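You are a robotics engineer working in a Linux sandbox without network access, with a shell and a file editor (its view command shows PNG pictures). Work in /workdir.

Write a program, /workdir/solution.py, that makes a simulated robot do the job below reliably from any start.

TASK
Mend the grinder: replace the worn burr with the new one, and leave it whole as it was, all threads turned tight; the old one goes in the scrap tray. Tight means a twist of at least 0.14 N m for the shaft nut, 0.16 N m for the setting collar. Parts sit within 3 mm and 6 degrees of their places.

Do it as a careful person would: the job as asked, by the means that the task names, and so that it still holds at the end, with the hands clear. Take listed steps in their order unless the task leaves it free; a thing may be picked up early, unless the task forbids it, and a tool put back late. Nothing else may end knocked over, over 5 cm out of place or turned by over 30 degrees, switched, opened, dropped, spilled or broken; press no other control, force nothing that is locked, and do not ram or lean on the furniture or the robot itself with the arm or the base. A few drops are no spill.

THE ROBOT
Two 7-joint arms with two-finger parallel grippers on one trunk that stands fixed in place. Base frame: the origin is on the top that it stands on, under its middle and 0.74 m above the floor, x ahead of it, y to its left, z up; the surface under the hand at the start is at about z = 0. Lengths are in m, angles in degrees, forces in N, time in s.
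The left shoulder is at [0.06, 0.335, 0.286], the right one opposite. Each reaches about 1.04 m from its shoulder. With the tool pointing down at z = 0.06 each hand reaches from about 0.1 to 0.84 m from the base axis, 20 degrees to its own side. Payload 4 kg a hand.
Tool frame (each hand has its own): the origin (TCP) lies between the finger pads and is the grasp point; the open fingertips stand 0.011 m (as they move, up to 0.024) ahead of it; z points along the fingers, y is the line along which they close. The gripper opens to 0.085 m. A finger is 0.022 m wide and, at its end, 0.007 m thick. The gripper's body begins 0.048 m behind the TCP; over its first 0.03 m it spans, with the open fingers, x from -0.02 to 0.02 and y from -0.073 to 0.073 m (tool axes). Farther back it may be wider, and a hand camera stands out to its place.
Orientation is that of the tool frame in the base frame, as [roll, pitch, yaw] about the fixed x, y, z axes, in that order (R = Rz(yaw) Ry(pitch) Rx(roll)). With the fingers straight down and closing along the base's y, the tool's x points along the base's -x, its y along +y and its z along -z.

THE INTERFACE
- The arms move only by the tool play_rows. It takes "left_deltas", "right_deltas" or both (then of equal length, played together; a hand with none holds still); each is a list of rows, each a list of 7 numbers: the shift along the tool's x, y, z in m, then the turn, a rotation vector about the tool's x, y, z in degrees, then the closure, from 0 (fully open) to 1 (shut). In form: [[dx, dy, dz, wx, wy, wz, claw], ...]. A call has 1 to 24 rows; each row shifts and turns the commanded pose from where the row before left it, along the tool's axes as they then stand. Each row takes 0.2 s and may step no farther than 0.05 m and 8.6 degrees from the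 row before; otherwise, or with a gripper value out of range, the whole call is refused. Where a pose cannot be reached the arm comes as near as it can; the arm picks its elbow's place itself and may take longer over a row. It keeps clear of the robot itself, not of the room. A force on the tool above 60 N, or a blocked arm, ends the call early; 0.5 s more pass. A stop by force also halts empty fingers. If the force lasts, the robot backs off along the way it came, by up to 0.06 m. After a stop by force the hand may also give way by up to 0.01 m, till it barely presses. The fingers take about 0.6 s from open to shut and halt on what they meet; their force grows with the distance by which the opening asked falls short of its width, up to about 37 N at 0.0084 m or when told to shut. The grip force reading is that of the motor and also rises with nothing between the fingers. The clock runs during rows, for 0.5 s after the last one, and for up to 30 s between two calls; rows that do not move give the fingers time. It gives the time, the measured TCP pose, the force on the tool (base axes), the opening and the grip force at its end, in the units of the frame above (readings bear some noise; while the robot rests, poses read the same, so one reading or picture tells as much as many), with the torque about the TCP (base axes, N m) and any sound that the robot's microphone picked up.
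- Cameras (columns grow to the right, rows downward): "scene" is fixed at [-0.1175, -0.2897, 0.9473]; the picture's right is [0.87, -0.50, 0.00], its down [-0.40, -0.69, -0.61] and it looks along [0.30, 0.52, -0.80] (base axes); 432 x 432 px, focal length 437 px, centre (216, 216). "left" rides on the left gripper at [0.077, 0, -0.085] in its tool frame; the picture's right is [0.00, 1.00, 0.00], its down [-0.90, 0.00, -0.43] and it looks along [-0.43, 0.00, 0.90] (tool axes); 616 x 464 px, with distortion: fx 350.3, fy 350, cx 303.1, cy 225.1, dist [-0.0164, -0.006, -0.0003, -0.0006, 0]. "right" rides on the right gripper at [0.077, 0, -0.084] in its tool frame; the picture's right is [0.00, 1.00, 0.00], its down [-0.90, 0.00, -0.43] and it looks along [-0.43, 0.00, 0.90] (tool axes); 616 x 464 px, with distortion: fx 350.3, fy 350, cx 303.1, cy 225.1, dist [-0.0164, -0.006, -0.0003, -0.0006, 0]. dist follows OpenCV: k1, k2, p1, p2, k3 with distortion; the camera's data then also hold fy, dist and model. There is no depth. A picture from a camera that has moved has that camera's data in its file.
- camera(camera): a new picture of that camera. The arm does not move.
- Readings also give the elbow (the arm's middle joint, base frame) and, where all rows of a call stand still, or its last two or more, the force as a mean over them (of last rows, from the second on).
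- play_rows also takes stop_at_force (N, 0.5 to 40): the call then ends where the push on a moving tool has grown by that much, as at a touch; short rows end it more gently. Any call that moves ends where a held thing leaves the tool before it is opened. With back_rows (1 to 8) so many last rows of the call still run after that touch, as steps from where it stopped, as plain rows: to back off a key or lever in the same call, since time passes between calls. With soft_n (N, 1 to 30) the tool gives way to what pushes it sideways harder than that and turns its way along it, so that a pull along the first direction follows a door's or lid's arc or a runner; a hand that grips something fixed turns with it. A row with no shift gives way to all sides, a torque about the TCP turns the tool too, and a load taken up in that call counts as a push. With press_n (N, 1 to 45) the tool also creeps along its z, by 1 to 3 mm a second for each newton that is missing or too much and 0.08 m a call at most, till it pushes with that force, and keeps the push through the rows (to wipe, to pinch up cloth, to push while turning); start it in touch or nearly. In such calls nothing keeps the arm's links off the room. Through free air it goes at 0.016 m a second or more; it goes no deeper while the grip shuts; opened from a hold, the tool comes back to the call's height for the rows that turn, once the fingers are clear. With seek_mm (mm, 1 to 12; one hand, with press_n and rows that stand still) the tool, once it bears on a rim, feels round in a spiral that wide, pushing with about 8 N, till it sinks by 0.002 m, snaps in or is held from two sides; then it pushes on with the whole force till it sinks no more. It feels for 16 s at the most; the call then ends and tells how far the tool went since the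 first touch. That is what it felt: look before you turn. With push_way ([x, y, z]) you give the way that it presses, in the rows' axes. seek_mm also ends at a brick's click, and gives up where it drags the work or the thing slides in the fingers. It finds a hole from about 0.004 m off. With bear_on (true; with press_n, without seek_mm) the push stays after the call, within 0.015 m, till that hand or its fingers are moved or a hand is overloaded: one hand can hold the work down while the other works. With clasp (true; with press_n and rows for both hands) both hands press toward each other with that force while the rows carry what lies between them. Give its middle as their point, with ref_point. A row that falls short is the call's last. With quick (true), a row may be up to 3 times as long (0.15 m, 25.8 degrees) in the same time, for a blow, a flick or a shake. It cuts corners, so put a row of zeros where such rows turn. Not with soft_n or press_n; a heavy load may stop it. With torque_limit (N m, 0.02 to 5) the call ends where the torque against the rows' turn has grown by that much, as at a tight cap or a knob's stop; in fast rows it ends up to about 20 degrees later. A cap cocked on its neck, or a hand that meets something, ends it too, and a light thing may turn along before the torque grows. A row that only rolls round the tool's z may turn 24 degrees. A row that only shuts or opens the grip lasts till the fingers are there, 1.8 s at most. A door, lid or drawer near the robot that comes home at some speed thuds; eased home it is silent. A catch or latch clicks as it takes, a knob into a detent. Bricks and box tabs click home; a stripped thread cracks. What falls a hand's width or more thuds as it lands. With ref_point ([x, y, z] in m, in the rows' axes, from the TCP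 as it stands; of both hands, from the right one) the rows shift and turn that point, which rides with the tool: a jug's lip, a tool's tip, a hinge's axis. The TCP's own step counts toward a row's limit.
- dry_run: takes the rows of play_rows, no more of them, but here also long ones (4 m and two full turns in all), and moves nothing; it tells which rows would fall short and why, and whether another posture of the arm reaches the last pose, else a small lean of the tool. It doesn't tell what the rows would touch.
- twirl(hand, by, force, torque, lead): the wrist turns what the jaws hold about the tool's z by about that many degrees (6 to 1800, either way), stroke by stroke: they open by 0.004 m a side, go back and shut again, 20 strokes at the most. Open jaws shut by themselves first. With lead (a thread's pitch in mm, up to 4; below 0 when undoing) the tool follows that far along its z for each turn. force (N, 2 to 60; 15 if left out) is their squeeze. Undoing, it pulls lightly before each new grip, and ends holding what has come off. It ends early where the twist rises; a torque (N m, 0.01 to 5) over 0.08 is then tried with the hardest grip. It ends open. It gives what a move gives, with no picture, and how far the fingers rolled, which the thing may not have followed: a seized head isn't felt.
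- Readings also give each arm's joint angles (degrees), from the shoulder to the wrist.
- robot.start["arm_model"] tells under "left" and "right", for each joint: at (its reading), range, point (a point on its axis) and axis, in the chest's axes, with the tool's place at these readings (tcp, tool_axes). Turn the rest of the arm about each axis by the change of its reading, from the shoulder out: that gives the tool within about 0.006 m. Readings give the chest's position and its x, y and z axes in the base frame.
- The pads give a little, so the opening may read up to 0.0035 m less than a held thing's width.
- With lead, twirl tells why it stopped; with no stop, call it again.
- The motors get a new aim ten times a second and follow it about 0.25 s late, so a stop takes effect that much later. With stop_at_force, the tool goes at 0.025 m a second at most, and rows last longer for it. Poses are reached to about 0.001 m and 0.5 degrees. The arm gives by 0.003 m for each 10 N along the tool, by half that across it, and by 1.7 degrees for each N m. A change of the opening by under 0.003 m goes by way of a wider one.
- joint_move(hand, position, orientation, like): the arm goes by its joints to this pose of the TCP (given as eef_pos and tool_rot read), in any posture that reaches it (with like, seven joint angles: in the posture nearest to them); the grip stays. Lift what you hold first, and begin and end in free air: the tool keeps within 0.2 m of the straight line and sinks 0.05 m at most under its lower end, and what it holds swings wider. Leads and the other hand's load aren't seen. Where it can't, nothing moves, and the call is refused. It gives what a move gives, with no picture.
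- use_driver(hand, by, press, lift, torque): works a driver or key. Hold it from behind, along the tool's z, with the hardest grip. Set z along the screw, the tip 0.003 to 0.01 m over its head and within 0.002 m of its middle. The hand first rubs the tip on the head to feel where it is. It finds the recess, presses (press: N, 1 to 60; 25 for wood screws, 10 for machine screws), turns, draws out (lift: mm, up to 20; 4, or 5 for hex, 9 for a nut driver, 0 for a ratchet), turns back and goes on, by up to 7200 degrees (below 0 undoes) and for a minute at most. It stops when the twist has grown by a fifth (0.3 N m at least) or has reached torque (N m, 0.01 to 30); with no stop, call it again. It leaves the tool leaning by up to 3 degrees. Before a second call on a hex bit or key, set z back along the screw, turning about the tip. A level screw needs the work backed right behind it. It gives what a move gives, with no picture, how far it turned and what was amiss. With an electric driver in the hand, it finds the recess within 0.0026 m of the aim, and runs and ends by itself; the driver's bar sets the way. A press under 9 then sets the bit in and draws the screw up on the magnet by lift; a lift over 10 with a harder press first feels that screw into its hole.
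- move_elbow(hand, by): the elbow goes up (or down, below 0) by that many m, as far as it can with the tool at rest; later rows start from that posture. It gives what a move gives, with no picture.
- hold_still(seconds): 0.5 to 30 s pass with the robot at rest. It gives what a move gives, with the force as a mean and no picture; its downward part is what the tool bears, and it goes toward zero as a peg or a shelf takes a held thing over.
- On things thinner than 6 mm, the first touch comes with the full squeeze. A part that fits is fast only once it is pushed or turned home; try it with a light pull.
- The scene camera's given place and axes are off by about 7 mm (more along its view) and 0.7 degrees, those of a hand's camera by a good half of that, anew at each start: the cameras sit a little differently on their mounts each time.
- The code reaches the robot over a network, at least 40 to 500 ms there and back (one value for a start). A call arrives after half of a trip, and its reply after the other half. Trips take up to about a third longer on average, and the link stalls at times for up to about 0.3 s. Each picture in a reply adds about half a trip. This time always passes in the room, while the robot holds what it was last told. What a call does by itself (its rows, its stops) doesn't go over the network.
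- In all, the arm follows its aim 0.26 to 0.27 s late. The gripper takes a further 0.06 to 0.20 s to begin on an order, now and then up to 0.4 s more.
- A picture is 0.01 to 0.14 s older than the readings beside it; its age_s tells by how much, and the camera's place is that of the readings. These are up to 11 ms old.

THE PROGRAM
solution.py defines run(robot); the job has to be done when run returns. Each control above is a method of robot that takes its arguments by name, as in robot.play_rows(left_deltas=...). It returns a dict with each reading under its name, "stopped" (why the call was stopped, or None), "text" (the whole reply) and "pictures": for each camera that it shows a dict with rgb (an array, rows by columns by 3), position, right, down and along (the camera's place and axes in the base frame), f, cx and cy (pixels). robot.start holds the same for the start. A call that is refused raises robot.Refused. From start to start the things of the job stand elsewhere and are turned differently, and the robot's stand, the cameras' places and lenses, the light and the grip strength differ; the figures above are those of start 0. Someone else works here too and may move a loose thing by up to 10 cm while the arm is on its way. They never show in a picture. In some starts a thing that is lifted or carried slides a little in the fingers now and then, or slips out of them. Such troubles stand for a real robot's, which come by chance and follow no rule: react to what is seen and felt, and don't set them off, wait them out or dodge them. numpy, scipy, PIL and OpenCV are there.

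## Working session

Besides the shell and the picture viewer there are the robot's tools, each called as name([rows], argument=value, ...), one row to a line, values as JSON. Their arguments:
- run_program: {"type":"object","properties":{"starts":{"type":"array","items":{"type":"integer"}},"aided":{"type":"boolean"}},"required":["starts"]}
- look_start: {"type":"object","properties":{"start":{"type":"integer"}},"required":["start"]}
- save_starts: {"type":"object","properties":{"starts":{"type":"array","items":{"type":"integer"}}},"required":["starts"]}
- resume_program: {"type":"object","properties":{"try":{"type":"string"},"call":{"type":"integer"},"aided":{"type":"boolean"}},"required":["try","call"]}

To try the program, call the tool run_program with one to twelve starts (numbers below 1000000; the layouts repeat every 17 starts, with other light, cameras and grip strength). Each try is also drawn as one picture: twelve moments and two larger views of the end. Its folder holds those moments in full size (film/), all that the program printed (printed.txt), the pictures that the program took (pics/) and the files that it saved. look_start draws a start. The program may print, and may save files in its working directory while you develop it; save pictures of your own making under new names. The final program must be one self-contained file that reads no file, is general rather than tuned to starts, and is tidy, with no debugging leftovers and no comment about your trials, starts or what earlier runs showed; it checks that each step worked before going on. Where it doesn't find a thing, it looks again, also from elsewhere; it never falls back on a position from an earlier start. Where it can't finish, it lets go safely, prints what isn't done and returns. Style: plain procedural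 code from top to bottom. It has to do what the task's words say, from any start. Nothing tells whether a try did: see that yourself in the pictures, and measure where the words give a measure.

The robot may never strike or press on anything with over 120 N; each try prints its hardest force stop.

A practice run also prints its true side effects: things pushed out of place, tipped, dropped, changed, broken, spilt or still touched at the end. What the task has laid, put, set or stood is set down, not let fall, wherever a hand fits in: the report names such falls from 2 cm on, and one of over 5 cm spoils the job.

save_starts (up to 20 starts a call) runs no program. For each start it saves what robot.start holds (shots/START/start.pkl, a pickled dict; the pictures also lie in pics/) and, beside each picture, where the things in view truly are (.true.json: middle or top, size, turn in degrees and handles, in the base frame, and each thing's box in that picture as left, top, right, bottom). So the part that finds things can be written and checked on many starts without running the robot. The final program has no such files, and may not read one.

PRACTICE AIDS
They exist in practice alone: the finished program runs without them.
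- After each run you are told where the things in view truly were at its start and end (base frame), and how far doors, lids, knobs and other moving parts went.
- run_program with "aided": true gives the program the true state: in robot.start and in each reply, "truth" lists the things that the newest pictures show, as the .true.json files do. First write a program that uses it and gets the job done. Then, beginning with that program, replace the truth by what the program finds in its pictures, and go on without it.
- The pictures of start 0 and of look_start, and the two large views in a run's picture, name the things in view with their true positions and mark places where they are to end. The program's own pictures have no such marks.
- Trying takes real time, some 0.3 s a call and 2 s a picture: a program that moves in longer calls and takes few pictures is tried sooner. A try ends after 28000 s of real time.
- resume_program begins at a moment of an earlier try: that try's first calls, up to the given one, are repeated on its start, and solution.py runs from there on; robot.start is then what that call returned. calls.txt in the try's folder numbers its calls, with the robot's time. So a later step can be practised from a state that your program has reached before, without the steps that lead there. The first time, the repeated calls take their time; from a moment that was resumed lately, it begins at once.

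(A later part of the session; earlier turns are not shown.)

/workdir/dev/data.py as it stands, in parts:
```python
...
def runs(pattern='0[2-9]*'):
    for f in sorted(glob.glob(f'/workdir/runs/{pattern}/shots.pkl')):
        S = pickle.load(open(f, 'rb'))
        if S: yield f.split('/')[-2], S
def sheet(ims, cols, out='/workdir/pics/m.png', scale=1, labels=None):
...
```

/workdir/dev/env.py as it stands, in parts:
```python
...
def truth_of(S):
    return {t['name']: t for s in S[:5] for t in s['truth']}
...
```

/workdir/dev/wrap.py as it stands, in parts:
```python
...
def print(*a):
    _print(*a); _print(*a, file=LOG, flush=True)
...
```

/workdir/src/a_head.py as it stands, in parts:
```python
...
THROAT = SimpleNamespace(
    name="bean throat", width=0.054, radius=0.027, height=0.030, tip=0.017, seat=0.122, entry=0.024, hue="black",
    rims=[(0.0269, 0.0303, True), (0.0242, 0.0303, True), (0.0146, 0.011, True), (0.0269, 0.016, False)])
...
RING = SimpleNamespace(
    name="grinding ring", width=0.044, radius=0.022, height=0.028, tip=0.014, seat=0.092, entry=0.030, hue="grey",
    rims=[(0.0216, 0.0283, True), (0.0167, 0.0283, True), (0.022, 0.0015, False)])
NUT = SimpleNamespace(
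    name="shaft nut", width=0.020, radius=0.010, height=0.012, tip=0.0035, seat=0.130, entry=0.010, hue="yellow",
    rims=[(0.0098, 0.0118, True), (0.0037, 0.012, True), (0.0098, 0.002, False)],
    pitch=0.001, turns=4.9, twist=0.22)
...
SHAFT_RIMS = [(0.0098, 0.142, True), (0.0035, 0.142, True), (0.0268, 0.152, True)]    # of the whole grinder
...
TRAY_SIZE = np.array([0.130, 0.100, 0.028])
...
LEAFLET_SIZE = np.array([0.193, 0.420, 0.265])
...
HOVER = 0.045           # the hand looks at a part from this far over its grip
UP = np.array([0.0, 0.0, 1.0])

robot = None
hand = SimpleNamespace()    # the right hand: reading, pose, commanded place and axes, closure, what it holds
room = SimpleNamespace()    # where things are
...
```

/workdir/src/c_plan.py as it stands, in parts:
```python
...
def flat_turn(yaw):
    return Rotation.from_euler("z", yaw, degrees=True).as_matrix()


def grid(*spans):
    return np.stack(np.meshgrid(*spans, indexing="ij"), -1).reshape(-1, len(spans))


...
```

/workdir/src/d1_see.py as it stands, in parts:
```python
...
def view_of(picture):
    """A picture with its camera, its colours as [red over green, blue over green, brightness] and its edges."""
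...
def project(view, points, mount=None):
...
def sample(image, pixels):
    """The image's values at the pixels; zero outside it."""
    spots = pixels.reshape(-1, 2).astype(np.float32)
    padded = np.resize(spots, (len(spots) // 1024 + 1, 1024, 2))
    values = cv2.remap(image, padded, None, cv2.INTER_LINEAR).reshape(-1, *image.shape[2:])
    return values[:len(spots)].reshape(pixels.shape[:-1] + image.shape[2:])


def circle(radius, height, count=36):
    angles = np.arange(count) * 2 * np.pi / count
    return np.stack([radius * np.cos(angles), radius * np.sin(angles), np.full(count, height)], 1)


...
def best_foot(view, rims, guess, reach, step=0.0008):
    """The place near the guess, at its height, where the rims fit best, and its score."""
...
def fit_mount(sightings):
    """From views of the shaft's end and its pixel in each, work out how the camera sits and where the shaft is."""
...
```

```bash
cd /workdir && cat src/e_job.py
```

```text
# ---------------------------------------------------------------- gripping and carrying

def holds(thing):
    return abs(hand.reading["right_grip_width"] - thing.width) < 0.003


def check_hold():
    if hand.part and not holds(hand.part):
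        hand.part = None
        raise Lost()


def go(*ends):
    """Move through free air."""
    stopped = move(*ends)
    check_hold()
    if stopped:
        raise Stuck(f"the hand was stopped on its way ({stopped})")


def feel_down(pose, force):
    """Go down to the pose or till a touch; returns how far over the pose the hand ends."""
    move(pose, stop_at_force=force)
    return measured()[0][2] - pose[2]


def grip(thing):
    set_opening(0)
    return holds(thing)


def note_hold(thing, foot):
    """The fingers have the part, which stands with its foot there, and have drawn it to their middle."""
    place, axes = measured()
    hand.part, hand.hold = thing, (axes.T @ (foot - place) * [1, 0, 1], hand.pose[4])


def release(opening):
    hand.part = None
    set_opening(opening)


def fetch(thing):
    """Pick a part up from the table, looking for it just before."""
    for _ in range(8):
        if thing.name not in room.loose:
            search(thing)
        foot, opening = room.loose[thing.name][1], thing.width + GAP
        set_opening(opening)
        tree, choices = obstacles(thing.name), []
        for yaw, lean in grid(np.arange(-180, 181, 15), [LEAN, 20]):
            pose = pose_for(usual_hold(thing, lean), foot, yaw)
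            cost = abs(yaw - room.middle) / 1500 + (lean - LEAN) / 100
            choices.append((rate_pose(pose, opening, tree) + cost, pose))
        choice, way = first_route(choices, HOVER)
        if way is None:
            raise Stuck(f"the hand can't get at the {thing.name}")
        go(*way)
        seen = find_part(thing, foot)
        if seen is None:
            del room.loose[thing.name]
            continue
        room.loose[thing.name] = thing, seen
        if np.linalg.norm(seen - foot) > 0.008:
            continue
        pose = choice[1] + [*(seen - foot), 0, 0]
        go(raised(pose, HOVER / 2 + thing.height - thing.tip))
        if feel_down(pose, 4) < 0.003 and not settle(pose) and grip(thing):
            note_hold(thing, seen)
            del room.loose[thing.name]
            go(raised(pose, HOVER))
            return
        release(opening)
        go(raised(pose, HOVER))
    raise Stuck(f"the {thing.name} could not be picked up")


def set_down(foot, yaw):
    """Lower the held part till it stands there, let go, and look where it is."""
    thing = hand.part
    pose = pose_for(hand.hold, foot, yaw)
    go(raised(pose, 0.015))
    feel_down(raised(pose, -0.008), 3)
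    check_hold()
    release(thing.width + GAP)
    go(raised(pose, HOVER))
    seen = find_part(thing, foot)
    if seen is None:
        raise Lost()
    room.loose[thing.name] = thing, seen


def park(thing):
    """Stand the held part on a free spot of the mat."""
    tree, choices = obstacles(), []
    for spot in free_spots():
        foot = np.array([*spot, 0])
        space = tree.query(foot + 0.01 * UP)[0] - thing.radius
        for yaw in room.middle + np.array([0, -30, 30, -60, 60, -90]):
            pose = pose_for(hand.hold, foot, yaw)
            if space > 0.04 and within_reach(raised(pose, 0.25)[None]):
                cost = np.linalg.norm(spot - room.grinder) / 3 + abs(yaw - room.middle) / 500 + 2 * max(0.07 - space, 0)
                choices.append((rate_pose(pose, thing.width + GAP, tree) + cost, pose, foot))
    choice, way = first_route(choices, HOVER)
    if way is None:
        raise Stuck(f"no room to stand the {thing.name}")
    go(*way)
    see_hold()
    set_down(choice[2], choice[1][3])


def scrap(thing):
    """Stand the held part in the scrap tray, looking for the tray just before."""
    for _ in range(5):
        tree, choices = obstacles(), []
        for shift in grid([0, -0.02, 0.02], [0, -0.01, 0.01], [TRAY_FLOOR]):
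            foot = flat_turn(room.tray[2]) @ shift + [*room.tray[:2], 0]
            for yaw in np.arange(-150, 91, 15):
                pose = pose_for(hand.hold, foot, yaw)
                cost = 3 * np.linalg.norm(shift[:2]) + abs(yaw - room.middle) / 1500
                choices.append((rate_pose(pose, thing.width + GAP, tree) + cost, pose, foot))
        choice, way = first_route(choices, HOVER)
        if way is None:
            raise Stuck("the hand can't get into the scrap tray")
        go(*way)
        before = room.tray
        find_tray_again()
        if np.linalg.norm(room.tray[:2] - before[:2]) < 0.01:
            see_hold()
            return set_down(choice[2], choice[1][3])
    raise Stuck("the scrap tray does not stay in its place")


# ---------------------------------------------------------------- working at the grinder

def work_pose(thing, yaw, rise=0.0, hold=None):
    return pose_for(hold or usual_hold(thing), np.array([*room.grinder, thing.seat + rise]), yaw)


def choose_strokes():
    """Find the yaws between which the hand can turn round the grinder's shaft."""
    tree, good = obstacles("grinder"), []
    for yaw in np.arange(-135, 31, 15):
        poses = [work_pose(thing, yaw) for thing in (NUT, COLLAR)]
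        if rate_pose(poses[1], 0.085, tree) < 0.1 and reachable([raised(poses[0], 0.08), *poses]):
            good.append(yaw)
    spans = np.split(np.array(good), np.flatnonzero(np.diff(good) > 15) + 1)
    span = max(spans, key=len)
    if len(span) < 3:
        raise Stuck("the hand can't turn at the grinder")
    room.middle = (span[0] + span[-1]) / 2
    half = min((span[-1] - span[0]) / 2 - 3, 54)
    room.low, room.high = room.middle - half, room.middle + half


def reach_round(thing, yaw, rise=0.0):
    """Bring the open fingers round a part in the grinder."""
    set_opening(thing.width + (GAP if thing.width > 0.03 else GAP / 2))
    pose = work_pose(thing, yaw, rise)
    travel(raised(pose, 0.165 - thing.seat - thing.tip))
    if feel_down(pose, 6) > 0.003 or settle(pose):
        raise Stuck(f"the fingers don't get round the {thing.name}")


def lift_out(thing, rise=0.0):
    """Lift a gripped part that lies loose in the grinder."""
    note_hold(thing, np.array([*room.grinder, thing.seat + rise]))
    clear = raised(hand.pose, CLEAR - thing.seat - rise)
    for _ in range(3):
        if not move(clear, stop_at_force=8):
            break
        check_hold()
    else:
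        raise Stuck(f"the {thing.name} does not come off")
    check_hold()
    see_hold()


def arc(thing, end, rise, step=8.0):
    """The poses that turn the hand round the shaft to that yaw, ending at that rise."""
    start = hand.pose[3]
    first = hand.pose[2] - work_pose(thing, start)[2]
    shares = np.linspace(0, 1, int(abs(end - start) / step) + 2)[1:]
    return [work_pose(thing, start + (end - start) * k, first + (rise - first) * k) for k in shares]


def regrip(thing, yaw, rise):
    """Open, turn round the shaft to that yaw and shut on the part again."""
    poses = [hand.pose, *arc(thing, yaw, rise)]
    poses += poses[-1:] * 2
    stopped = play(poses, [closure(thing.width + GAP / 2)] * (len(poses) - 1) + [1.0])
    if stopped or not holds(thing):
        raise Stuck(f"the fingers don't find the {thing.name}")


def note_axis():
    """Fingers shut on the fixed collar lie evenly about the shaft: each such grip tells where that is."""
    place, axes = measured()
    room.felt.append([*axes[:2, 1], axes[:, 1] @ (place - COLLAR.seat * UP - (COLLAR.tip + 0.005) * UP)])
    felt = np.array(room.felt)
    if len(felt) > 1:
        axis = np.linalg.lstsq(felt[:, :2], felt[:, 2], rcond=None)[0]
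        room.shift, room.grinder = room.shift + [*(axis - room.grinder), 0], axis


def unscrew(thing):
    """Turn a part off its thread, stroke by stroke; the fingers end shut on it. Returns how far it has risen."""
    reach_round(thing, room.low)
    turned = rise = 0.0
    while turned < 2 * 360 * thing.turns:
        regrip(thing, room.low, rise)
        if thing is COLLAR and len(room.felt) < 8:
            note_axis()
        turned += room.high - room.low
        rise = thing.pitch * min(turned / 360, thing.turns)
        if play(arc(thing, room.high, rise)):
            raise Stuck(f"the {thing.name} does not turn")
        if thing is COLLAR and len(room.felt) < 8:
            note_axis()
        if turned > 360 * (thing.turns - 0.2):
            before = measured()[0][2]
            if not move(raised(hand.pose, 0.006), stop_at_force=4) and measured()[0][2] > before + 0.004:
                return rise + measured()[0][2] - before
            move(work_pose(thing, room.high, rise))
    raise Stuck(f"the {thing.name} does not come off its thread")


def take_off(thing):
    rise = 0.0
    if hasattr(thing, "pitch"):
        rise = unscrew(thing)
    else:
        reach_round(thing, room.middle)
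        if not grip(thing):
            raise Stuck(f"the fingers don't find the {thing.name}")
    lift_out(thing, rise)


def fit(thing):
    """Lower the held part onto its seat or its thread's first turn, feeling for it where it catches."""
    rise = thing.pitch * thing.turns if hasattr(thing, "pitch") else 0.0
    travel(work_pose(thing, room.middle, CLEAR + 0.02 - thing.seat, hand.hold))
    for _ in range(3):
        see_hold()
        pose = work_pose(thing, room.middle, rise, hand.hold)
        settle(raised(pose, thing.entry))
        check_hold()
        for _ in range(3):
            over = feel_down(raised(hand.pose, pose[2] - 0.004 - hand.pose[2]), 4) - 0.004
            check_hold()
            if over < 0.002:
                release(thing.width + (GAP if thing.width > 0.03 else GAP / 2))
                return
            play([hand.pose] * 4, press_n=6, seek_mm=4, push_way=(-hand.axes[2]).tolist())
        go(raised(pose, CLEAR - thing.seat - rise))
    raise Stuck(f"the {thing.name} does not go into its place")


def screw_on(thing):
    """Turn a part down its thread, stroke by stroke, till two strokes running meet the wanted twist."""
    turned, firm = 0.0, 0
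    while firm < 2:
        if turned > 360 * (thing.turns + 2):
            raise Stuck(f"the {thing.name} does not get tight")
        rise = thing.pitch * max(thing.turns - turned / 360, 0)
        near = turned + room.high - room.low > 360 * (thing.turns - 0.3)
        sweep = min(room.high - room.low, 69 if near else 180)
        regrip(thing, room.low + sweep, rise)
        limit = float(np.clip(thing.twist - hand.reading["right_torque"][2], 0.12, 0.35))
        sink = thing.pitch * sweep / 360 + (0.001 if turned < 360 else 0)
        stopped = play(arc(thing, room.low, max(rise - sink, 0), 3.0 if near else 8.0), torque_limit=limit)
        turned += room.low + sweep - hand.pose[3]
        firm = firm + 1 if stopped else 0
    set_opening(thing.width + GAP / 2)
    if turned < 360 * (thing.turns - 1):
        raise Stuck(f"the {thing.name} jams on its thread")


def deliver(thing, put):
    """Put a part where it belongs; one that gets lost on the way is looked for and picked up again."""
    for _ in range(5):
        try:
            if hand.part is not thing:
                fetch(thing)
            return put(thing)
        except Lost:
            room.loose.pop(thing.name, None)
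            print(f"the {thing.name} got lost; looking for it")
    raise Stuck(f"the {thing.name} keeps getting lost")


def take_apart(thing):
    try:
        take_off(thing)
    except Lost:
        print(f"the {thing.name} got lost; looking for it")
    deliver(thing, scrap if thing is WORN_BURR else park)


def put_together(thing):
    deliver(thing, fit)
    if hasattr(thing, "pitch"):
        screw_on(thing)
    go(raised(hand.pose, 0.19 - thing.seat - thing.tip))
    check_seated(thing)


def let_go_safely():
    """Stand what the hand holds on the mat, or else open it where it is, and draw back."""
    try:
        if hand.part:
            park(hand.part)
    except (Stuck, Lost):
        if hand.part:
            feel_down(raised(hand.pose, 0.005 - hand.pose[2]), 3)
    release(min(hand.reading["right_grip_width"] + GAP / 2, 0.085))
    move(raised(hand.pose, max(0.25 - hand.pose[2], 0)))


def run(the_robot):
    global robot
    robot = the_robot
    hand.reading, hand.part, hand.claw, hand.pose = robot.start, None, 0.0, np.array([0, 0, 0, 180.0, 0])
    take_measured_pose()
    room.grinder, room.leaflet, room.tray, room.wall, room.loose, room.felt = None, None, None, np.inf, {}, []
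    steps = [(take_apart, thing) for thing in (THROAT, COLLAR, RING, NUT, WORM, WORN_BURR)]
    steps += [(put_together, thing) for thing in (NEW_BURR, WORM, NUT, RING, COLLAR, THROAT)]
    try:
        stow_left_arm()
        survey()
        calibrate()
        while steps:
            steps[0][0](steps[0][1])
            steps.pop(0)
        go(raised(hand.pose, 0.08))
        print("the grinder is mended")
    except (Stuck, robot.Refused) as why:
        let_go_safely()
        print(f"stopped: {why}")
        print("not done: " + ", ".join(("take off the " if step is take_apart else "put on the ") + thing.name
                                       for step, thing in steps))
```

```bash
cd /workdir && for f in mk_stub.sh dev/stub.py dev/wrap.py dev/t_short.py dev/offline.py dev/data.py dev/env.py dev/mont.py dev/top.py; do echo "#### $f"; cat $f; done
```

```text
#### mk_stub.sh
cd /workdir; cat src/a_head.py src/b_motion.py src/c_plan.py src/e_job.py dev/stub.py dev/wrap.py > solution.py && python3 -c "import ast;ast.parse(open('solution.py').read())"; date
#### dev/stub.py


# ---- truth stubs
TRUE = {}
def snap(tag):
    r = robot.camera(camera="right")
    for t in r["truth"]: TRUE[t["name"]] = t
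    SHOTS.append(dict(tag=tag, pic=r["pictures"]["right"], reading={k: v for k, v in hand.reading.items() if k not in ("truth", "pictures")}, truth=r["truth"], part=hand.part and hand.part.name, hold=getattr(hand, "hold", None), pose=hand.pose.copy()))
    return {t["name"]: t for t in r["truth"]}

def foot_of(t, thing):
    return np.array([*t["centre"][:2], t["centre"][2] - thing.height / 2])

SURVEY = ([0.27, -0.2, 0.40, 90, 0], [0.26, -0.18, 0.40, 0, 0], [0.24, 0.10, 0.40, 0, 0], [0.22, 0.02, 0.40, -80, 0], [0.26, -0.18, 0.40, -90, 0])
def survey():
    go(np.array([min(hand.pose[0], 0.33), hand.pose[1], 0.40, 180, 0]))
    for v in SURVEY:
        go(np.array(v, float)); snap("survey")
    room.grinder = np.array(TRUE["setting collar"]["centre"][:2]) + [0.0006, -0.0005]
    L = TRUE["grinder leaflet"]; yaw = L["yaw"] + 90
    room.leaflet = np.array([*(np.array(L["centre"]) - flat_turn(yaw) @ [0.0965, 0, 0])[:2], yaw])
    room.tray = np.array([*TRUE["scrap"]["top"][:2], TRUE["scrap"]["yaw"]])
    room.wall = room.grinder[0] + 0.38
    room.loose[NEW_BURR.name] = NEW_BURR, foot_of(TRUE["new burr"], NEW_BURR)

def calibrate():
    travel(work_pose(THROAT, -75, 0.14)); snap("calibrate")
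    choose_strokes()
    for yaw, up in ((room.high, 0.06), (room.low, 0.045)):
        travel(work_pose(THROAT, yaw, up)); snap("calibrate")

def free_spots():
    g = grid(np.arange(0.1, room.wall - 0.06, 0.025), np.arange(room.grinder[1] - 0.55, 0.3, 0.025))
    return g

def find_part(thing, foot):
    t = snap("find " + thing.name).get(thing.name)
    if t is None or np.linalg.norm(foot_of(t, thing) - foot) > 0.05: return None
    print("   found", thing.name, t["centre"], t["yaw"], t["tilt"], "off", (foot_of(t, thing) - foot).round(4))
    return foot_of(t, thing)

def see_hold():
    t = snap("hold " + hand.part.name).get(hand.part.name)
    place, axes = measured()
    if t is None: print("   held part not in truth"); return
    up = axes @ axes_of([0, 0, 0, 0, hand.hold[1]]).T @ UP
    off = axes.T @ (np.array(t["centre"]) - up * hand.part.height / 2 - place)
    print("   hold", hand.part.name, "change mm", ((off - hand.hold[0]) * 1000).round(1), "tilt", t["tilt"], "yaw", t["yaw"], "w", hand.reading["right_grip_width"])
    if np.linalg.norm(off - hand.hold[0]) > 0.0015: hand.hold = off * [1, 0, 1], hand.hold[1]

def find_tray_again():
    t = snap("tray").get("scrap")
    room.tray = np.array([*t["top"][:2], t["yaw"]])

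def search(thing):
    print("SEARCH", thing.name)
    set_opening(0.085)
    go(raised(hand.pose, 0.4 - hand.pose[2]))
    found = None
    for v in SURVEY[1:]:
        go(np.array(v, float)); t = snap("search " + thing.name).get(thing.name)
        print("   ", t); found = t or found
    if found is None or found["tilt"] > 5 or foot_of(found, thing)[2] > 0.01: raise Stuck("lost " + str(found))
    room.loose[thing.name] = thing, foot_of(found, thing)

def check_seated(thing):
    print("   seated", snap("seated " + thing.name).get(thing.name))
#### dev/wrap.py


# ---- logging
import pickle, time, sys, traceback
SHOTS = []
LOG = open("log.txt", "w")
_print = print
def print(*a):
    _print(*a); _print(*a, file=LOG, flush=True)
class Proxy:
    def __init__(s, r): s.r, s.start, s.Refused, s.n = r, r.start, r.Refused, 0
    def __getattr__(s, name):
        def call(**kw):
            r = getattr(s.r, name)(**kw); s.n += 1
            stack = [f.name for f in traceback.extract_stack()[:-1] if f.filename == __file__ or "solution" in f.filename][2:]
            opt = {k: (len(v) if k.endswith("deltas") else v) for k, v in kw.items() if k != "push_way"}
            if "right_eef_pos" in r and name != "dry_run":
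                tr = [(t["name"][-6:], t.get("centre"), t["yaw"], t.get("tilt")) for t in r.get("truth", []) if t["name"] == getattr(s, "watch", "")]
                _print(s.n, "/".join(stack[-4:]), *opt.values(), "t", r["t"], r["right_eef_pos"], r["right_tool_rot"], "F", r["right_contact_force"], "T", r["right_torque"][2], "w", r["right_grip_width"], (r["stopped"] or "")[:110], r.get("sound", ""), tr or "", file=LOG, flush=True)
            else:
                _print(s.n, "/".join(stack[-4:]), name, r["text"][:150].replace("\n", " ") if name == "dry_run" else "", file=LOG, flush=True)
            return r
        return call
def _watch(fn):
    def f(thing):
        robot.watch = thing.name; print("==", fn.__name__, thing.name, "call", robot.n, "t", hand.reading["t"]); return fn(thing)
    return f
take_apart, put_together = _watch(take_apart), _watch(put_together)
_run = run
def run(r):
    try: _run(Proxy(r))
    finally:
        print("end t", hand.reading["t"], "calls", robot.n, "strokes", getattr(room, "low", None), getattr(room, "high", None), "axis", room.grinder)
        pickle.dump(SHOTS, open("shots.pkl", "wb"))
#### dev/t_short.py


def run(the_robot):
    global robot
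    robot = the_robot
    hand.reading, hand.part, hand.claw, hand.pose = robot.start, None, 0.0, np.array([0, 0, 0, 180.0, 0])
    take_measured_pose()
    room.grinder, room.leaflet, room.tray, room.wall, room.loose, room.felt = None, None, None, np.inf, {}, []
    try:
        stow_left_arm(); survey(); calibrate()
        take_apart(THROAT)
        robot.watch = "new burr"; print("== burr", robot.n)
        deliver(NEW_BURR, scrap)
        put_together(THROAT)
    except Stuck as why:
        print("stopped", why)
#### dev/offline.py
import sys, json, time, numpy as np
src = ''.join(open('src/' + f).read() for f in ('a_head.py', 'b_motion.py', 'c_plan.py', 'e_job.py'))
G = {}; exec(src, G); globals().update({k: v for k, v in G.items() if not k.startswith('__')})
def layout(i):
    T = {}
    for c in ('scene', 'right', 'left'):
        for j in (i, i + 17, i + 34):
            try: T.update({t['name']: t for t in json.load(open(f'shots/{j}/pics/000_{c}.true.json'))['things']})
            except FileNotFoundError: pass
    return T
def setup(i):
    T = layout(i)
    room.grinder = np.array((T.get('setting collar') or T['bean throat'])['centre'][:2])
    L = T['grinder leaflet']; yaw = L['yaw'] + 90
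    room.leaflet = np.array([*(np.array(L['centre']) - flat_turn(yaw) @ [0.0965, 0, 0])[:2], yaw])
    room.tray = np.array([*T['scrap']['top'][:2], T['scrap']['yaw']]); room.wall = room.grinder[0] + 0.38
    room.loose = {'new burr': (NEW_BURR, np.array([*T['new burr']['centre'][:2], 0]))}
    room.middle = -75 if room.grinder[1] > 0.2 and room.grinder[0] < 0.1 else -60 if room.grinder[1] > 0.2 and room.grinder[0] < 0.15 else -37.5
    hand.part = None; hand.claw = 0; hand.reading = {'right_grip_width': 0.085}; hand.pose = work_pose(THROAT, room.middle, 0.05); hand.axes = axes_of(hand.pose)
def play(poses, claws=None, **o):
    hand.pose = poses[-1]; hand.axes = axes_of(hand.pose)
    if claws: hand.claw = claws[-1]; hand.reading['right_grip_width'] = 0.085 * (1 - hand.claw) if hand.claw < 1 else G['CUR'].width
    TRACK.extend(poses)
TRACK = []
G.update(play=play, reachable=lambda e: True, measured=lambda: (hand.pose[:3], axes_of(hand.pose)), find_part=lambda t, f: f, see_hold=lambda: None, find_tray_again=lambda: None,
         free_spots=lambda: grid(np.arange(0.05, room.wall - 0.06, 0.025), np.arange(room.grinder[1] - 0.57, 0.3, 0.025)))
if __name__ == '__main__':
  for i in map(int, sys.argv[1:]) if sys.argv[1:] else range(17):
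    try: setup(i)
    except KeyError as e: print(i, 'missing', e); continue
    out = []; t0 = time.time()
    try:
        for th in (THROAT, COLLAR, RING, NUT, WORM, WORN_BURR):
            G['CUR'] = th; reach_round(th, room.middle); grip(th); note_hold(th, np.array([*room.grinder, th.seat])); move(raised(hand.pose, (CLEAR - th.seat))); TRACK.clear()
            (scrap if th is WORN_BURR else park)(th)
            out.append('%s (%.2f %.2f y%d top %.2f)' % (th.name[-4:], *hand.pose[:2], hand.pose[3], max(p[2] for p in TRACK)))
        for th in (NEW_BURR, WORM, NUT, RING, COLLAR, THROAT):
            G['CUR'] = th; fetch(th)
            if th is NEW_BURR: out.append('new y%d l%d' % tuple(hand.pose[3:]))
            travel(work_pose(th, room.middle, (CLEAR - th.seat) + 0.02, hand.hold)); release(0.08)
    except Stuck as e: out.append('STUCK ' + th.name + ': ' + str(e))
    print(i, room.grinder, ' '.join(out), '%.0fs' % (time.time() - t0), flush=True)
#### dev/data.py
import glob, pickle, numpy as np, cv2
def runs(pattern='0[2-9]*'):
    for f in sorted(glob.glob(f'/workdir/runs/{pattern}/shots.pkl')):
        S = pickle.load(open(f, 'rb'))
        if S: yield f.split('/')[-2], S
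def sheet(ims, cols, out='/workdir/pics/m.png', scale=1, labels=None):
    ims = [cv2.resize(np.ascontiguousarray(i), None, fx=scale, fy=scale, interpolation=cv2.INTER_AREA if scale < 1 else cv2.INTER_CUBIC) for i in ims]
    H, W = max(i.shape[0] for i in ims), max(i.shape[1] for i in ims)
    M = np.zeros((H * ((len(ims) + cols - 1) // cols), W * cols, 3), 'u1')
    for k, i in enumerate(ims):
        if i.ndim == 2: i = np.dstack([i] * 3)
        i = i.copy()
        if labels: cv2.putText(i, str(labels[k]), (2, 11), 0, 0.4, (255, 255, 0), 1)
        M[k // cols * H:k // cols * H + i.shape[0], k % cols * W:k % cols * W + i.shape[1]] = i
    cv2.imwrite(out, M[..., ::-1])
#### dev/env.py
import sys, glob; sys.path.insert(0, '/workdir/dev')
from data import *
for f in sorted(glob.glob('/workdir/src/*.py')): exec(compile(open(f).read(), f, 'exec'), globals())
def truth_of(S):
    return {t['name']: t for s in S[:5] for t in s['truth']}
def draw(im, view, rims, foot, col=(0, 255, 0), turn=np.eye(3), k=1):
    for r, h, a in rims:
        for p in project(view, foot + circle(r, h) @ turn.T): cv2.circle(im, tuple(np.round((p + 0.5) * k - 0.5).astype(int).tolist()), 0, col, -1)
PARTS = {t.name: t for t in (THROAT, COLLAR, RING, NUT, WORM, WORN_BURR, NEW_BURR)}
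def calibrated(pattern='0[2-9]*'):
    import os
    C = pickle.load(open('/tmp/cal.pkl', 'rb')) if os.path.exists('/tmp/cal.pkl') else {}
    RIMS = [(0.0098, 0.142, True), (0.0035, 0.142, True), (0.0268, 0.152, True)]
    for n, S in runs(pattern):
        if len(S) < 9: continue
        g = np.array([*truth_of(S)['setting collar']['centre'][:2], 0])
        if n not in C:
            room.mount = np.zeros(6); room.shift = np.zeros(3); room.grinder = g[:2]; si = []
            for s in S[:8]:
                v = view_of(s['pic']); f, score = best_foot(v, RIMS, g, 0.014)
                if score > 0.33: si.append((v, project(v, f + 0.142 * UP)))
            fit_mount(si); C[n] = room.mount, g - [*room.grinder, 0]
            pickle.dump(C, open('/tmp/cal.pkl', 'wb'))
        room.mount, room.shift = C[n]; room.grinder = g[:2]
        yield n, S
def true_foot(s, name):
    t = [t for t in s['truth'] if t['name'] == name]
    return np.array(t[0]['centre']) - PARTS[name].height / 2 * UP if t else None
#### dev/mont.py
import sys
from PIL import Image, ImageDraw
out=sys.argv[1]; cols=int(sys.argv[2]); sc=float(sys.argv[3]); fs=sys.argv[4:]
ims=[]
for f in fs:
    box=None
    if ':' in f: f,b=f.split(':'); box=tuple(map(int,b.split(',')))
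    im=Image.open(f).convert('RGB')
    if box: im=im.crop(box)
    im=im.resize((int(im.width*sc),int(im.height*sc)),Image.LANCZOS)
    ImageDraw.Draw(im).text((2,2),'/'.join(f.split('/')[-3::2]),fill=(255,255,0))
    ims.append(im)
W=max(i.width for i in ims);H=max(i.height for i in ims)
M=Image.new('RGB',(W*cols,H*((len(ims)+cols-1)//cols)))
for k,i in enumerate(ims): M.paste(i,((k%cols)*W,(k//cols)*H))
M.save(out)
#### dev/top.py
import numpy as np, cv2, pickle, json, sys
def project(cam, P):
    d = np.asarray(P) - cam['position']
    z = d @ cam['along']; x = d @ cam['right'] / z; y = d @ cam['down'] / z
    if 'dist' in cam:
        k1, k2, p1, p2, k3 = cam['dist']; r2 = np.minimum(x*x + y*y, 2); s = 1 + k1*r2 + k2*r2**2 + k3*r2**3
        x, y = x*s + 2*p1*x*y + p2*(r2 + 2*x*x), y*s + p1*(r2 + 2*y*y) + 2*p2*x*y
    return np.where(z > 0, cam['cx'] + cam['f']*x, -1), cam['cy'] + cam.get('fy', cam['f'])*y
def top(cam, z=0, res=0.003):
    X, Y = np.meshgrid(np.arange(0.7, -0.25, -res), np.arange(0.8, -0.5, -res), indexing='ij')
    u, v = project(cam, np.stack([X, Y, 0*X + z], -1))
    return cv2.remap(cam['rgb'], u.astype('f4'), v.astype('f4'), cv2.INTER_LINEAR)
if __name__ == '__main__':
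    for i in (0, 17, 7, 24, 41, 8, 25):
        t = json.load(open(f'shots/{i}/pics/000_scene.true.json')); s = pickle.load(open(f'shots/{i}/start.pkl', 'rb'))
        print(i, [(x['name'], x.get('centre'), x['yaw']) for x in t['things'] if x['name'] in ('new burr', 'setting collar', 'grinder leaflet', 'scrap tray')], s['left_eef_pos'])
    ims = []
    for i in (0, 2, 4, 5, 7, 8, 13, 14):
        s = pickle.load(open(f'shots/{i}/start.pkl', 'rb'))
        a = top(s['pictures']['scene']); b = top(s['pictures']['right'])
        m = (b.sum(2) > 0) & ((a.sum(2) == 0) | (np.arange(a.shape[0])[:, None] < 110)); a[m] = b[m]
        for x in (0.5, 0.4, 0): a[int((0.7 - x)/0.003), ::4] = (255, 0, 0)
        a[::4, int(0.8/0.003)] = (255, 0, 0)
        cv2.putText(a, str(i), (5, 20), 0, 0.7, (255, 255, 0), 2); ims.append(a)
    cv2.imwrite('pics/m.png', np.vstack([np.hstack(ims[:4]), np.hstack(ims[4:])])[..., ::-1])
```

```bash
cd /workdir && cat > /tmp/v1.py <<'E'
exec(open('/workdir/dev/env.py').read())
R = dict(runs())
print(list(R))
ims=[];lab=[]
for n in ['026_start0','029_start132','029_start125']:
    for s in R[n][:8]:
        ims.append(s['pic']['rgb']); lab.append(n+' '+s['tag'])
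sheet(ims, 4, scale=0.62, labels=lab)
E
python3 /tmp/v1.py
```

```text
['025_start0', '026_start0', '027_start106', '027_start109', '027_start110', '027_start112', '029_start120', '029_start121', '029_start122', '029_start124', '029_start125', '029_start126', '029_start128', '029_start130', '029_start131', '029_start132', '029_start133', '029_start134']
```

View /workdir/pics/m.png

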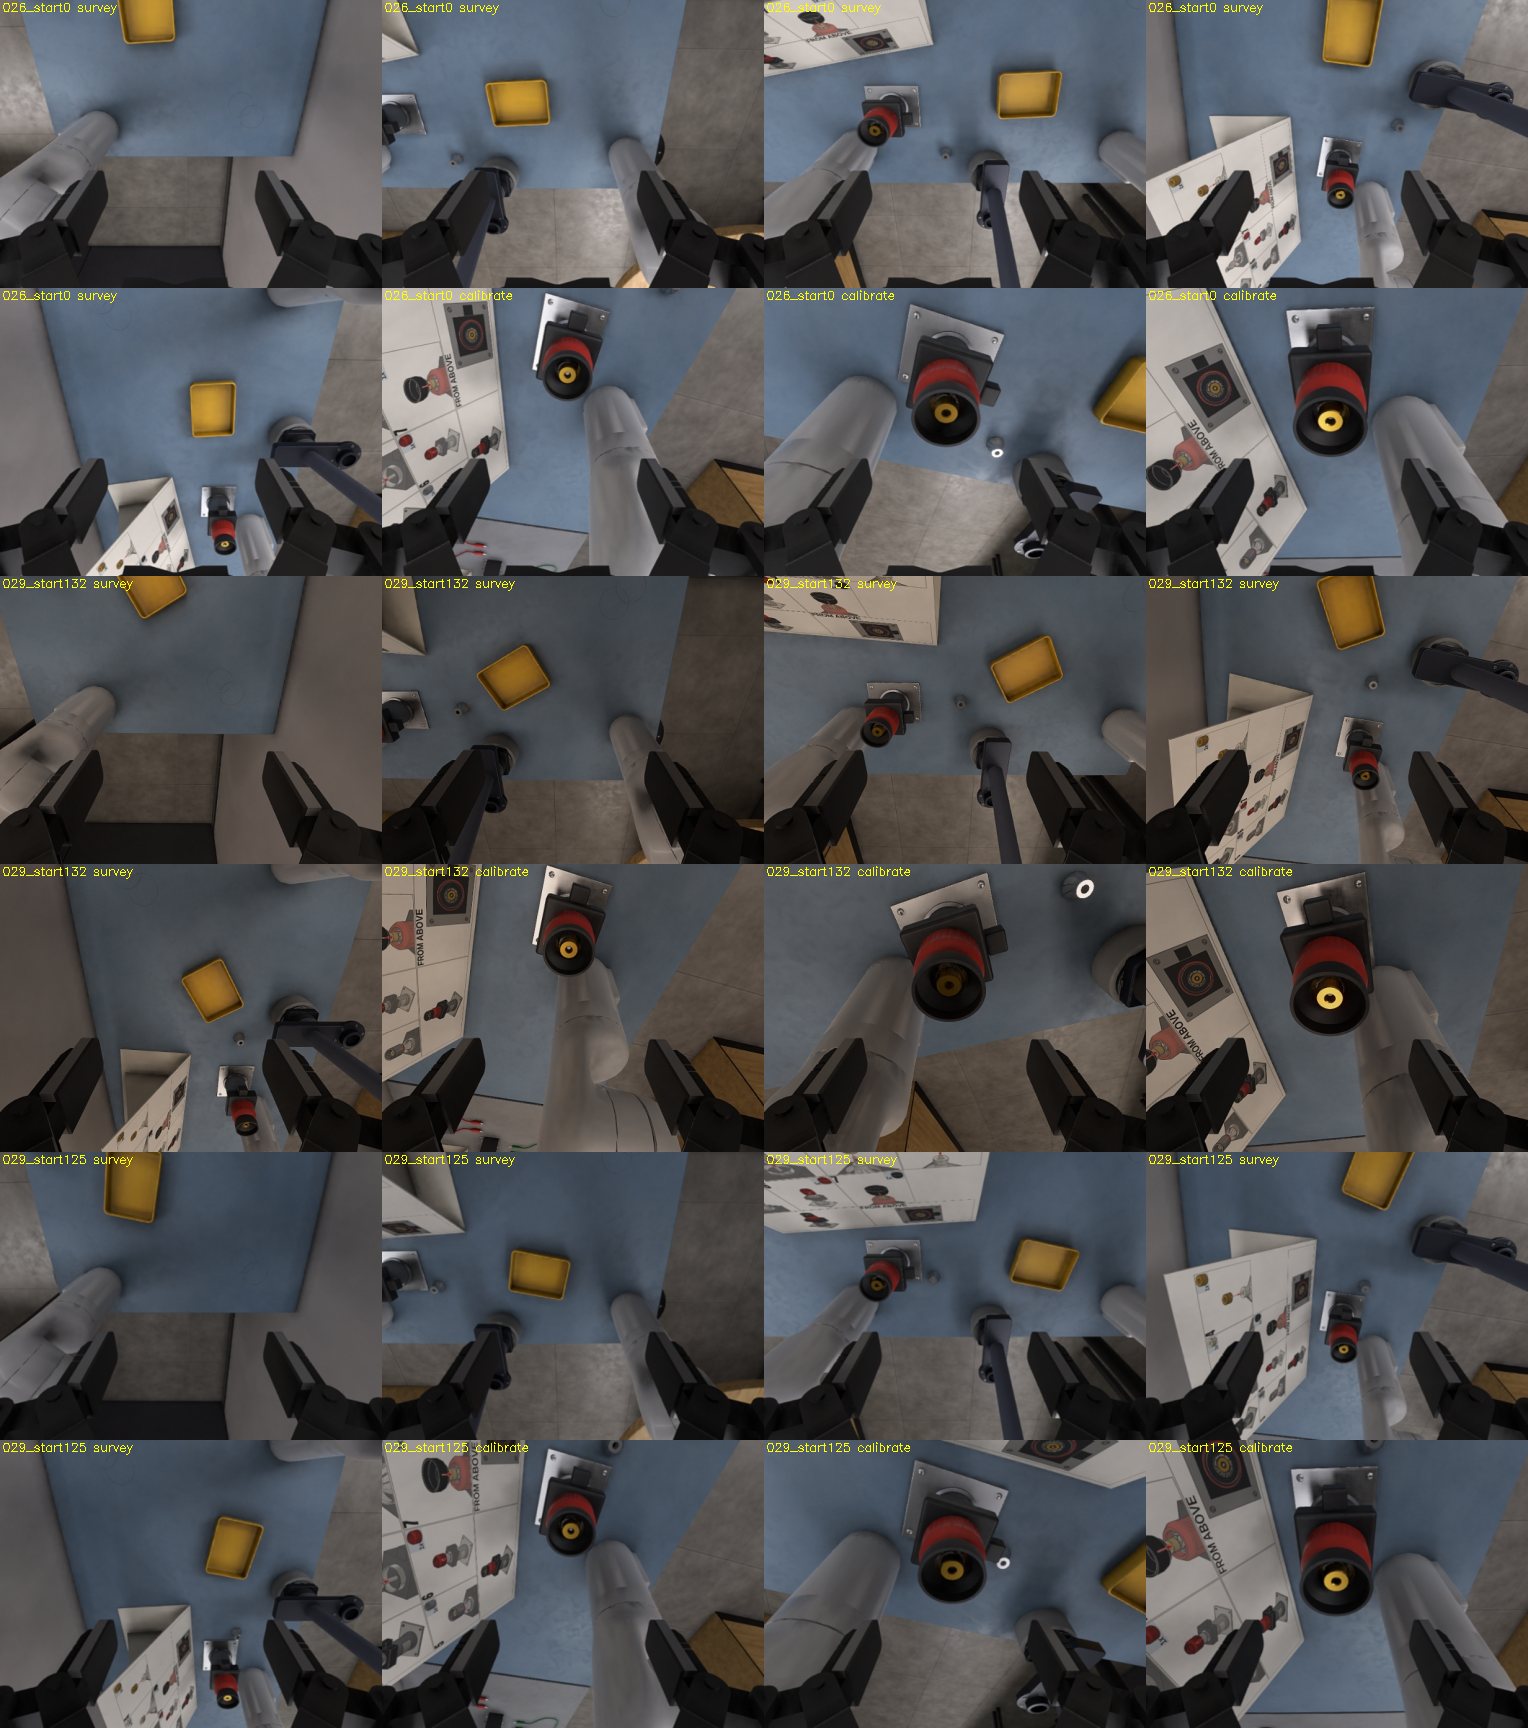

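```bash
cd /workdir && cat > /tmp/v1.py <<'E'
exec(open('/workdir/dev/env.py').read())
R = dict(runs())
ims=[];lab=[]
for n in ['027_start112']:
    for s in R[n][8:]:
        ims.append(s['pic']['rgb']); lab.append(s['tag'])
print(len(ims))
sheet(ims, 6, scale=0.42, labels=lab)
E
python3 /tmp/v1.py
```

```text
37
```

View /workdir/pics/m.png

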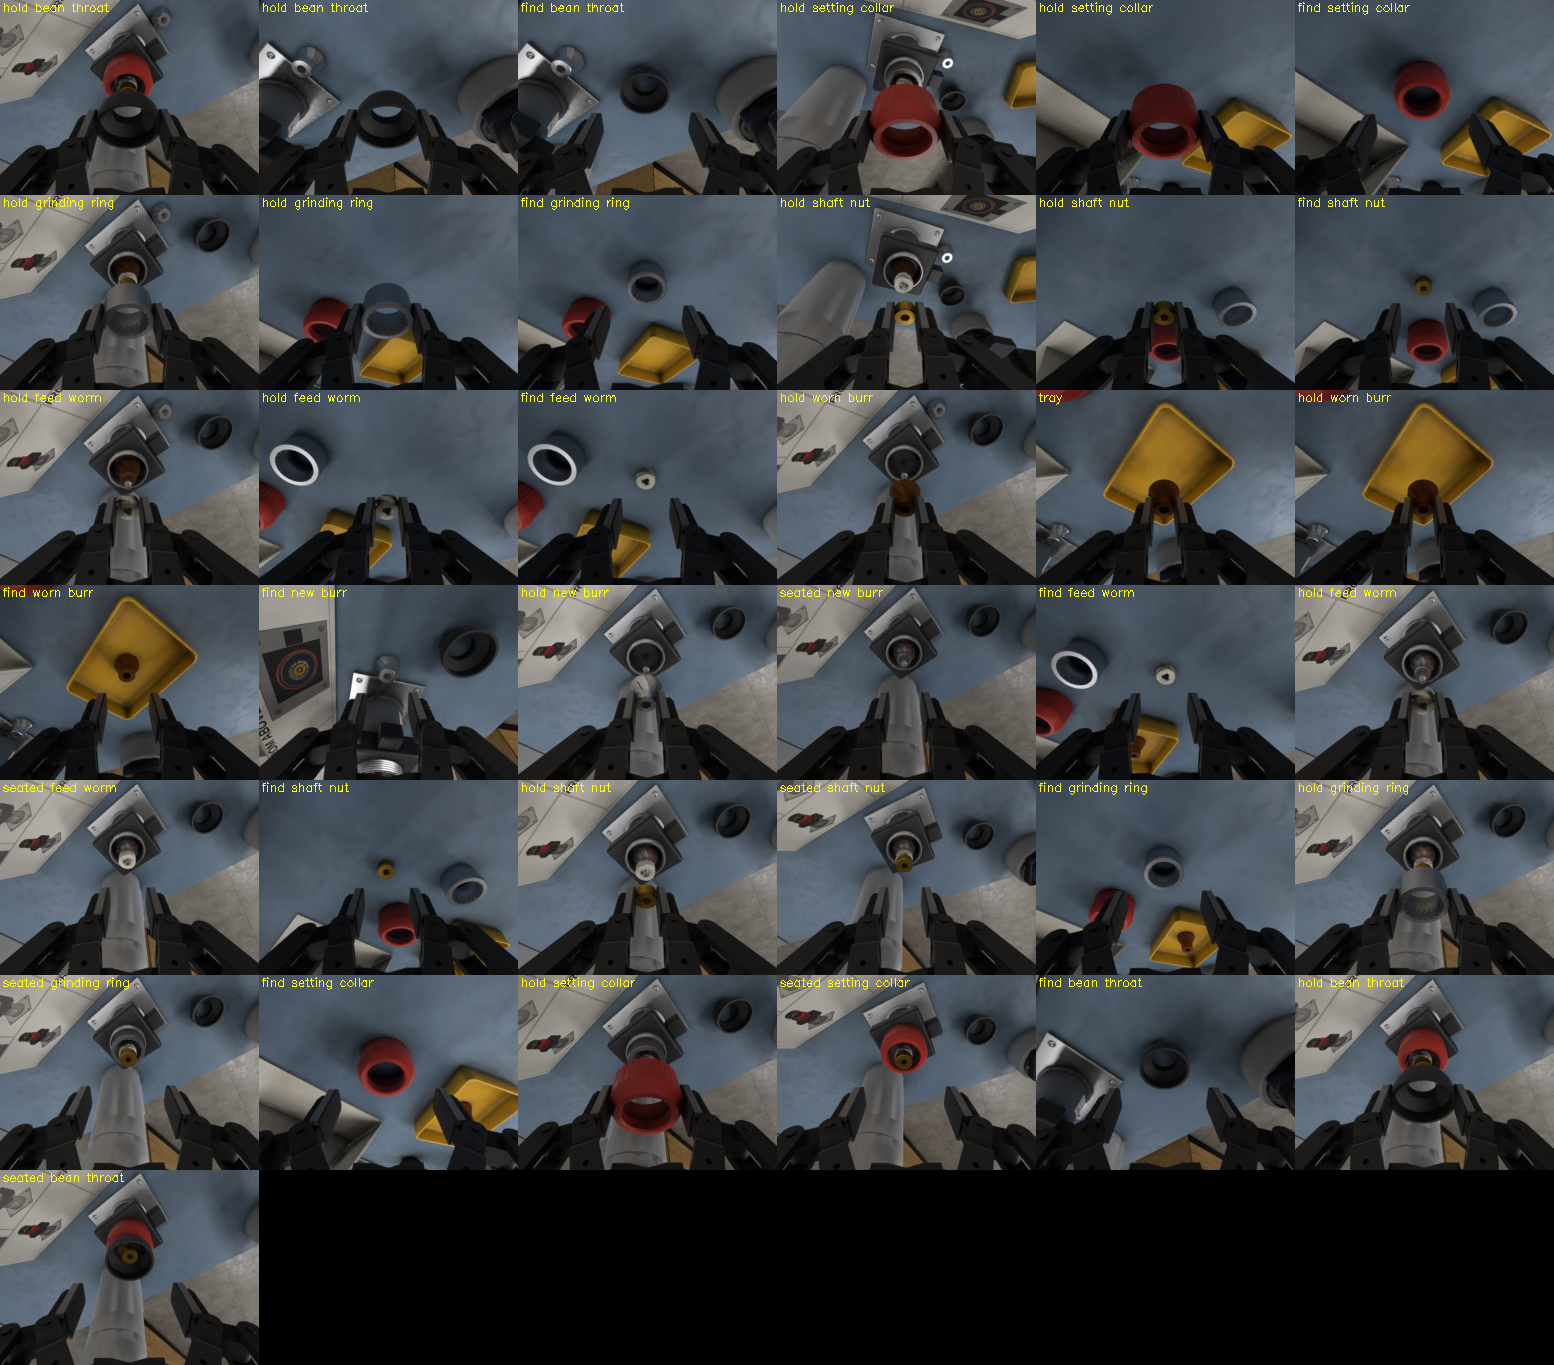

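```bash
cd /workdir && cat > src/d2_find.py <<'E'


# ---------------------------------------------------------------- finding things

def has_hue(view, hue):
    """Which pixels have this colour, judged against the mat's, so that the light's own colour doesn't matter."""
    red, blue = np.moveaxis(view.colour[..., :2] - room.mat, -1, 0)
    masks = {"mat": (np.abs(red - blue) < 0.09) & (np.abs(red + blue) < 0.09),
             "grey": (red - blue > 0.09) & (red < 0.3) & (blue > -0.4),
             "yellow": (blue < -0.6) & (red < 0.52),
             "rust": (blue < -0.4) & (red > 0.42),
             "red": (blue > -0.4) & (red > 0.5)}
    return masks[hue].astype(np.float32)


def from_above(view, image, height):
    """The image as it falls on the table's chart at that height."""
    return sample(image, project(view, CHART + height * UP))


def mat_chart(views, height=0.0):
    """Where any view sees the bare mat through the point at that height."""
    return np.max([from_above(view, has_hue(view, "mat"), height) for view in views], 0) > 0.9


def cell_of(place):
    return tuple(np.round((np.asarray(place)[:2] - CHART[0, 0, :2]) / CELL).astype(int))


def best_box(layers, yaws):
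    """The x, y and yaw at which boxes best cover their charts, and the sum of the charts' means over them.

    A layer is a chart and a box: its middle's offset and its size."""
    best = -np.inf, None
    span = np.arange(-0.3, 0.3 + CELL / 2, CELL)
    offsets = grid(span, span).reshape(len(span), len(span), 2)
    for yaw in yaws:
        local, total = offsets @ flat_turn(yaw)[:2, :2], 0
        for chart, middle, size in layers:
            box = (np.abs(local - middle) < np.array(size) / 2).all(-1).astype(np.float32)
            total = total + cv2.filter2D(chart.astype(np.float32), -1, box / box.sum(), borderType=cv2.BORDER_CONSTANT)
        if total.max() > best[0]:
            best = total.max(), np.array([*CHART.reshape(-1, 3)[total.argmax(), :2], yaw])
    return best[1], best[0]


def spot_grinder(views):
    """The brass nut on the shaft: the yellow spot whose rims show in most views. Returns its pixel in each."""
    best = 0, []
    for view in views:
        yellow = from_above(view, has_hue(view, "yellow"), NUT.seat + NUT.height) > 0.5
        _, _, stats, middles = cv2.connectedComponentsWithStats(yellow.astype(np.uint8))
        for area, (column, row) in zip(stats[:, 4] * CELL ** 2, middles):
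            if 0.0001 < area < 0.0008:
                guess = CHART[round(row), round(column)]
                sightings = [sighting for other in views for sighting in sight_shaft(other, guess)]
                if sum(score for *_, score in sightings) > best[0]:
                    best, room.grinder = (sum(score for *_, score in sightings), sightings), guess[:2]
    return best[1]


def sight_shaft(view, guess):
    foot, score = best_foot(view, SHAFT_RIMS, guess, 0.014)
    top = foot + (NUT.seat + NUT.height) * UP
    brass = sample(has_hue(view, "yellow"), project(view, top + circle(0.007, 0))).mean()
    return [(view, project(view, top), score)] if score > 0.3 and brass > 0.5 else []


def spot_tray(views):
    """The yellow box through which no view sees the mat, or None."""
    heights = (0, TRAY_SIZE[2])
    yellow = np.max([np.min([from_above(view, has_hue(view, "yellow"), z) for z in heights], 0) for view in views], 0)
    chart = np.where(np.max([mat_chart(views, z) for z in heights], 0), -1, yellow)
    tray, score = best_box([(chart, [0, 0], TRAY_SIZE[:2])], np.arange(-90, 90, 3))
    return tray if score > 0.4 else None


def spot_leaflet(mat):
    """The large box with no mat under it, and mat along its front and its right end, or None."""
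    depth, width = LEAFLET_SIZE[:2]
    layers = [(~mat, [depth / 2, 0], [depth, width]), (~mat, [0.01, 0], [0.02, width]), (mat, [-0.01, 0], [0.02, width]),
              (~mat, [depth / 2, 0.01 - width / 2], [depth, 0.02]), (mat, [depth / 2, -0.01 - width / 2], [depth, 0.02])]
    leaflet, score = best_box(layers, np.arange(-30, 30.1, 1.5))
    return leaflet, score
E
python3 - <<'E'
import re
p='/workdir/src/a_head.py'; s=open(p).read()
s=s.replace('''UP = np.array([0.0, 0.0, 1.0])
''','''UP = np.array([0.0, 0.0, 1.0])
CELL = 0.0025           # the chart: points of the table's top, this far apart
CHART = np.stack([*np.mgrid[-0.2:0.65:CELL, -0.55:0.65:CELL], np.zeros((340, 480))], -1)
''')
s=s.replace('hue="black"','hue="grey"')
open(p,'w').write(s)
E
cat > /tmp/v2.py <<'E'
exec(open('/workdir/dev/env.py').read())
import time
ims=[];lab=[]
for n,S in runs():
    if len(S)<9: continue
    t0=time.time()
    T=truth_of(S)
    room.mount=np.zeros(6); room.shift=np.zeros(3)
    views=[view_of(s['pic']) for s in S[:5]]
    pts=grid(np.arange(.15,.4,.01),np.arange(-.38,-.2,.01),[0])
    room.mat=np.median(sample(views[1].colour,project(views[1],pts)),0)[:2]
    si=spot_grinder(views)
    g=np.array(T['setting collar']['centre'][:2])
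    e0=room.grinder-g
    res=fit_mount([x[:2] for x in si])
    mat=mat_chart(views)
    tray=spot_tray(views); leaf,ls=spot_leaflet(mat)
    L = T["grinder leaflet"]; yaw = L["yaw"] + 90
    tl=np.array([*(np.array(L["centre"]) - flat_turn(yaw) @ [0.0965, 0, 0])[:2], yaw])
    tt=np.array([*T["scrap"]["top"][:2], T["scrap"]["yaw"]])
    wall=CHART[mat.sum(1)>40][...,0].max()
    print(n,len(si),[round(float(x[2]),2) for x in si],'g',((room.grinder-g)*1000).round(1),'tray',((tray-tt)*[1000,1000,1]).round(0),'leaf',((leaf-tl)*[1000,1000,1]).round(0),round(float(ls),2),'wall',round(wall-g[0],3),'%.1fs'%(time.time()-t0))
    ims.append((mat[::-1,::-1]*255).astype('u1')); lab.append(n)
sheet(ims,4,scale=0.8,labels=lab)
E
python3 /tmp/v2.py
```

```text
Traceback (most recent call last):
  File "/tmp/v2.py", line 1, in <module>
    exec(open('/workdir/dev/env.py').read())
    ~~~~^^^^^^^^^^^^^^^^^^^^^^^^^^^^^^^^^^^^
  File "<string>", line 3, in <module>
  File "/workdir/src/a_head.py", line 48, in <module>
    CHART = np.stack([*np.mgrid[-0.2:0.65:CELL, -0.55:0.65:CELL], np.zeros((340, 480))], -1)
ValueError: all input arrays must have the same shape
```

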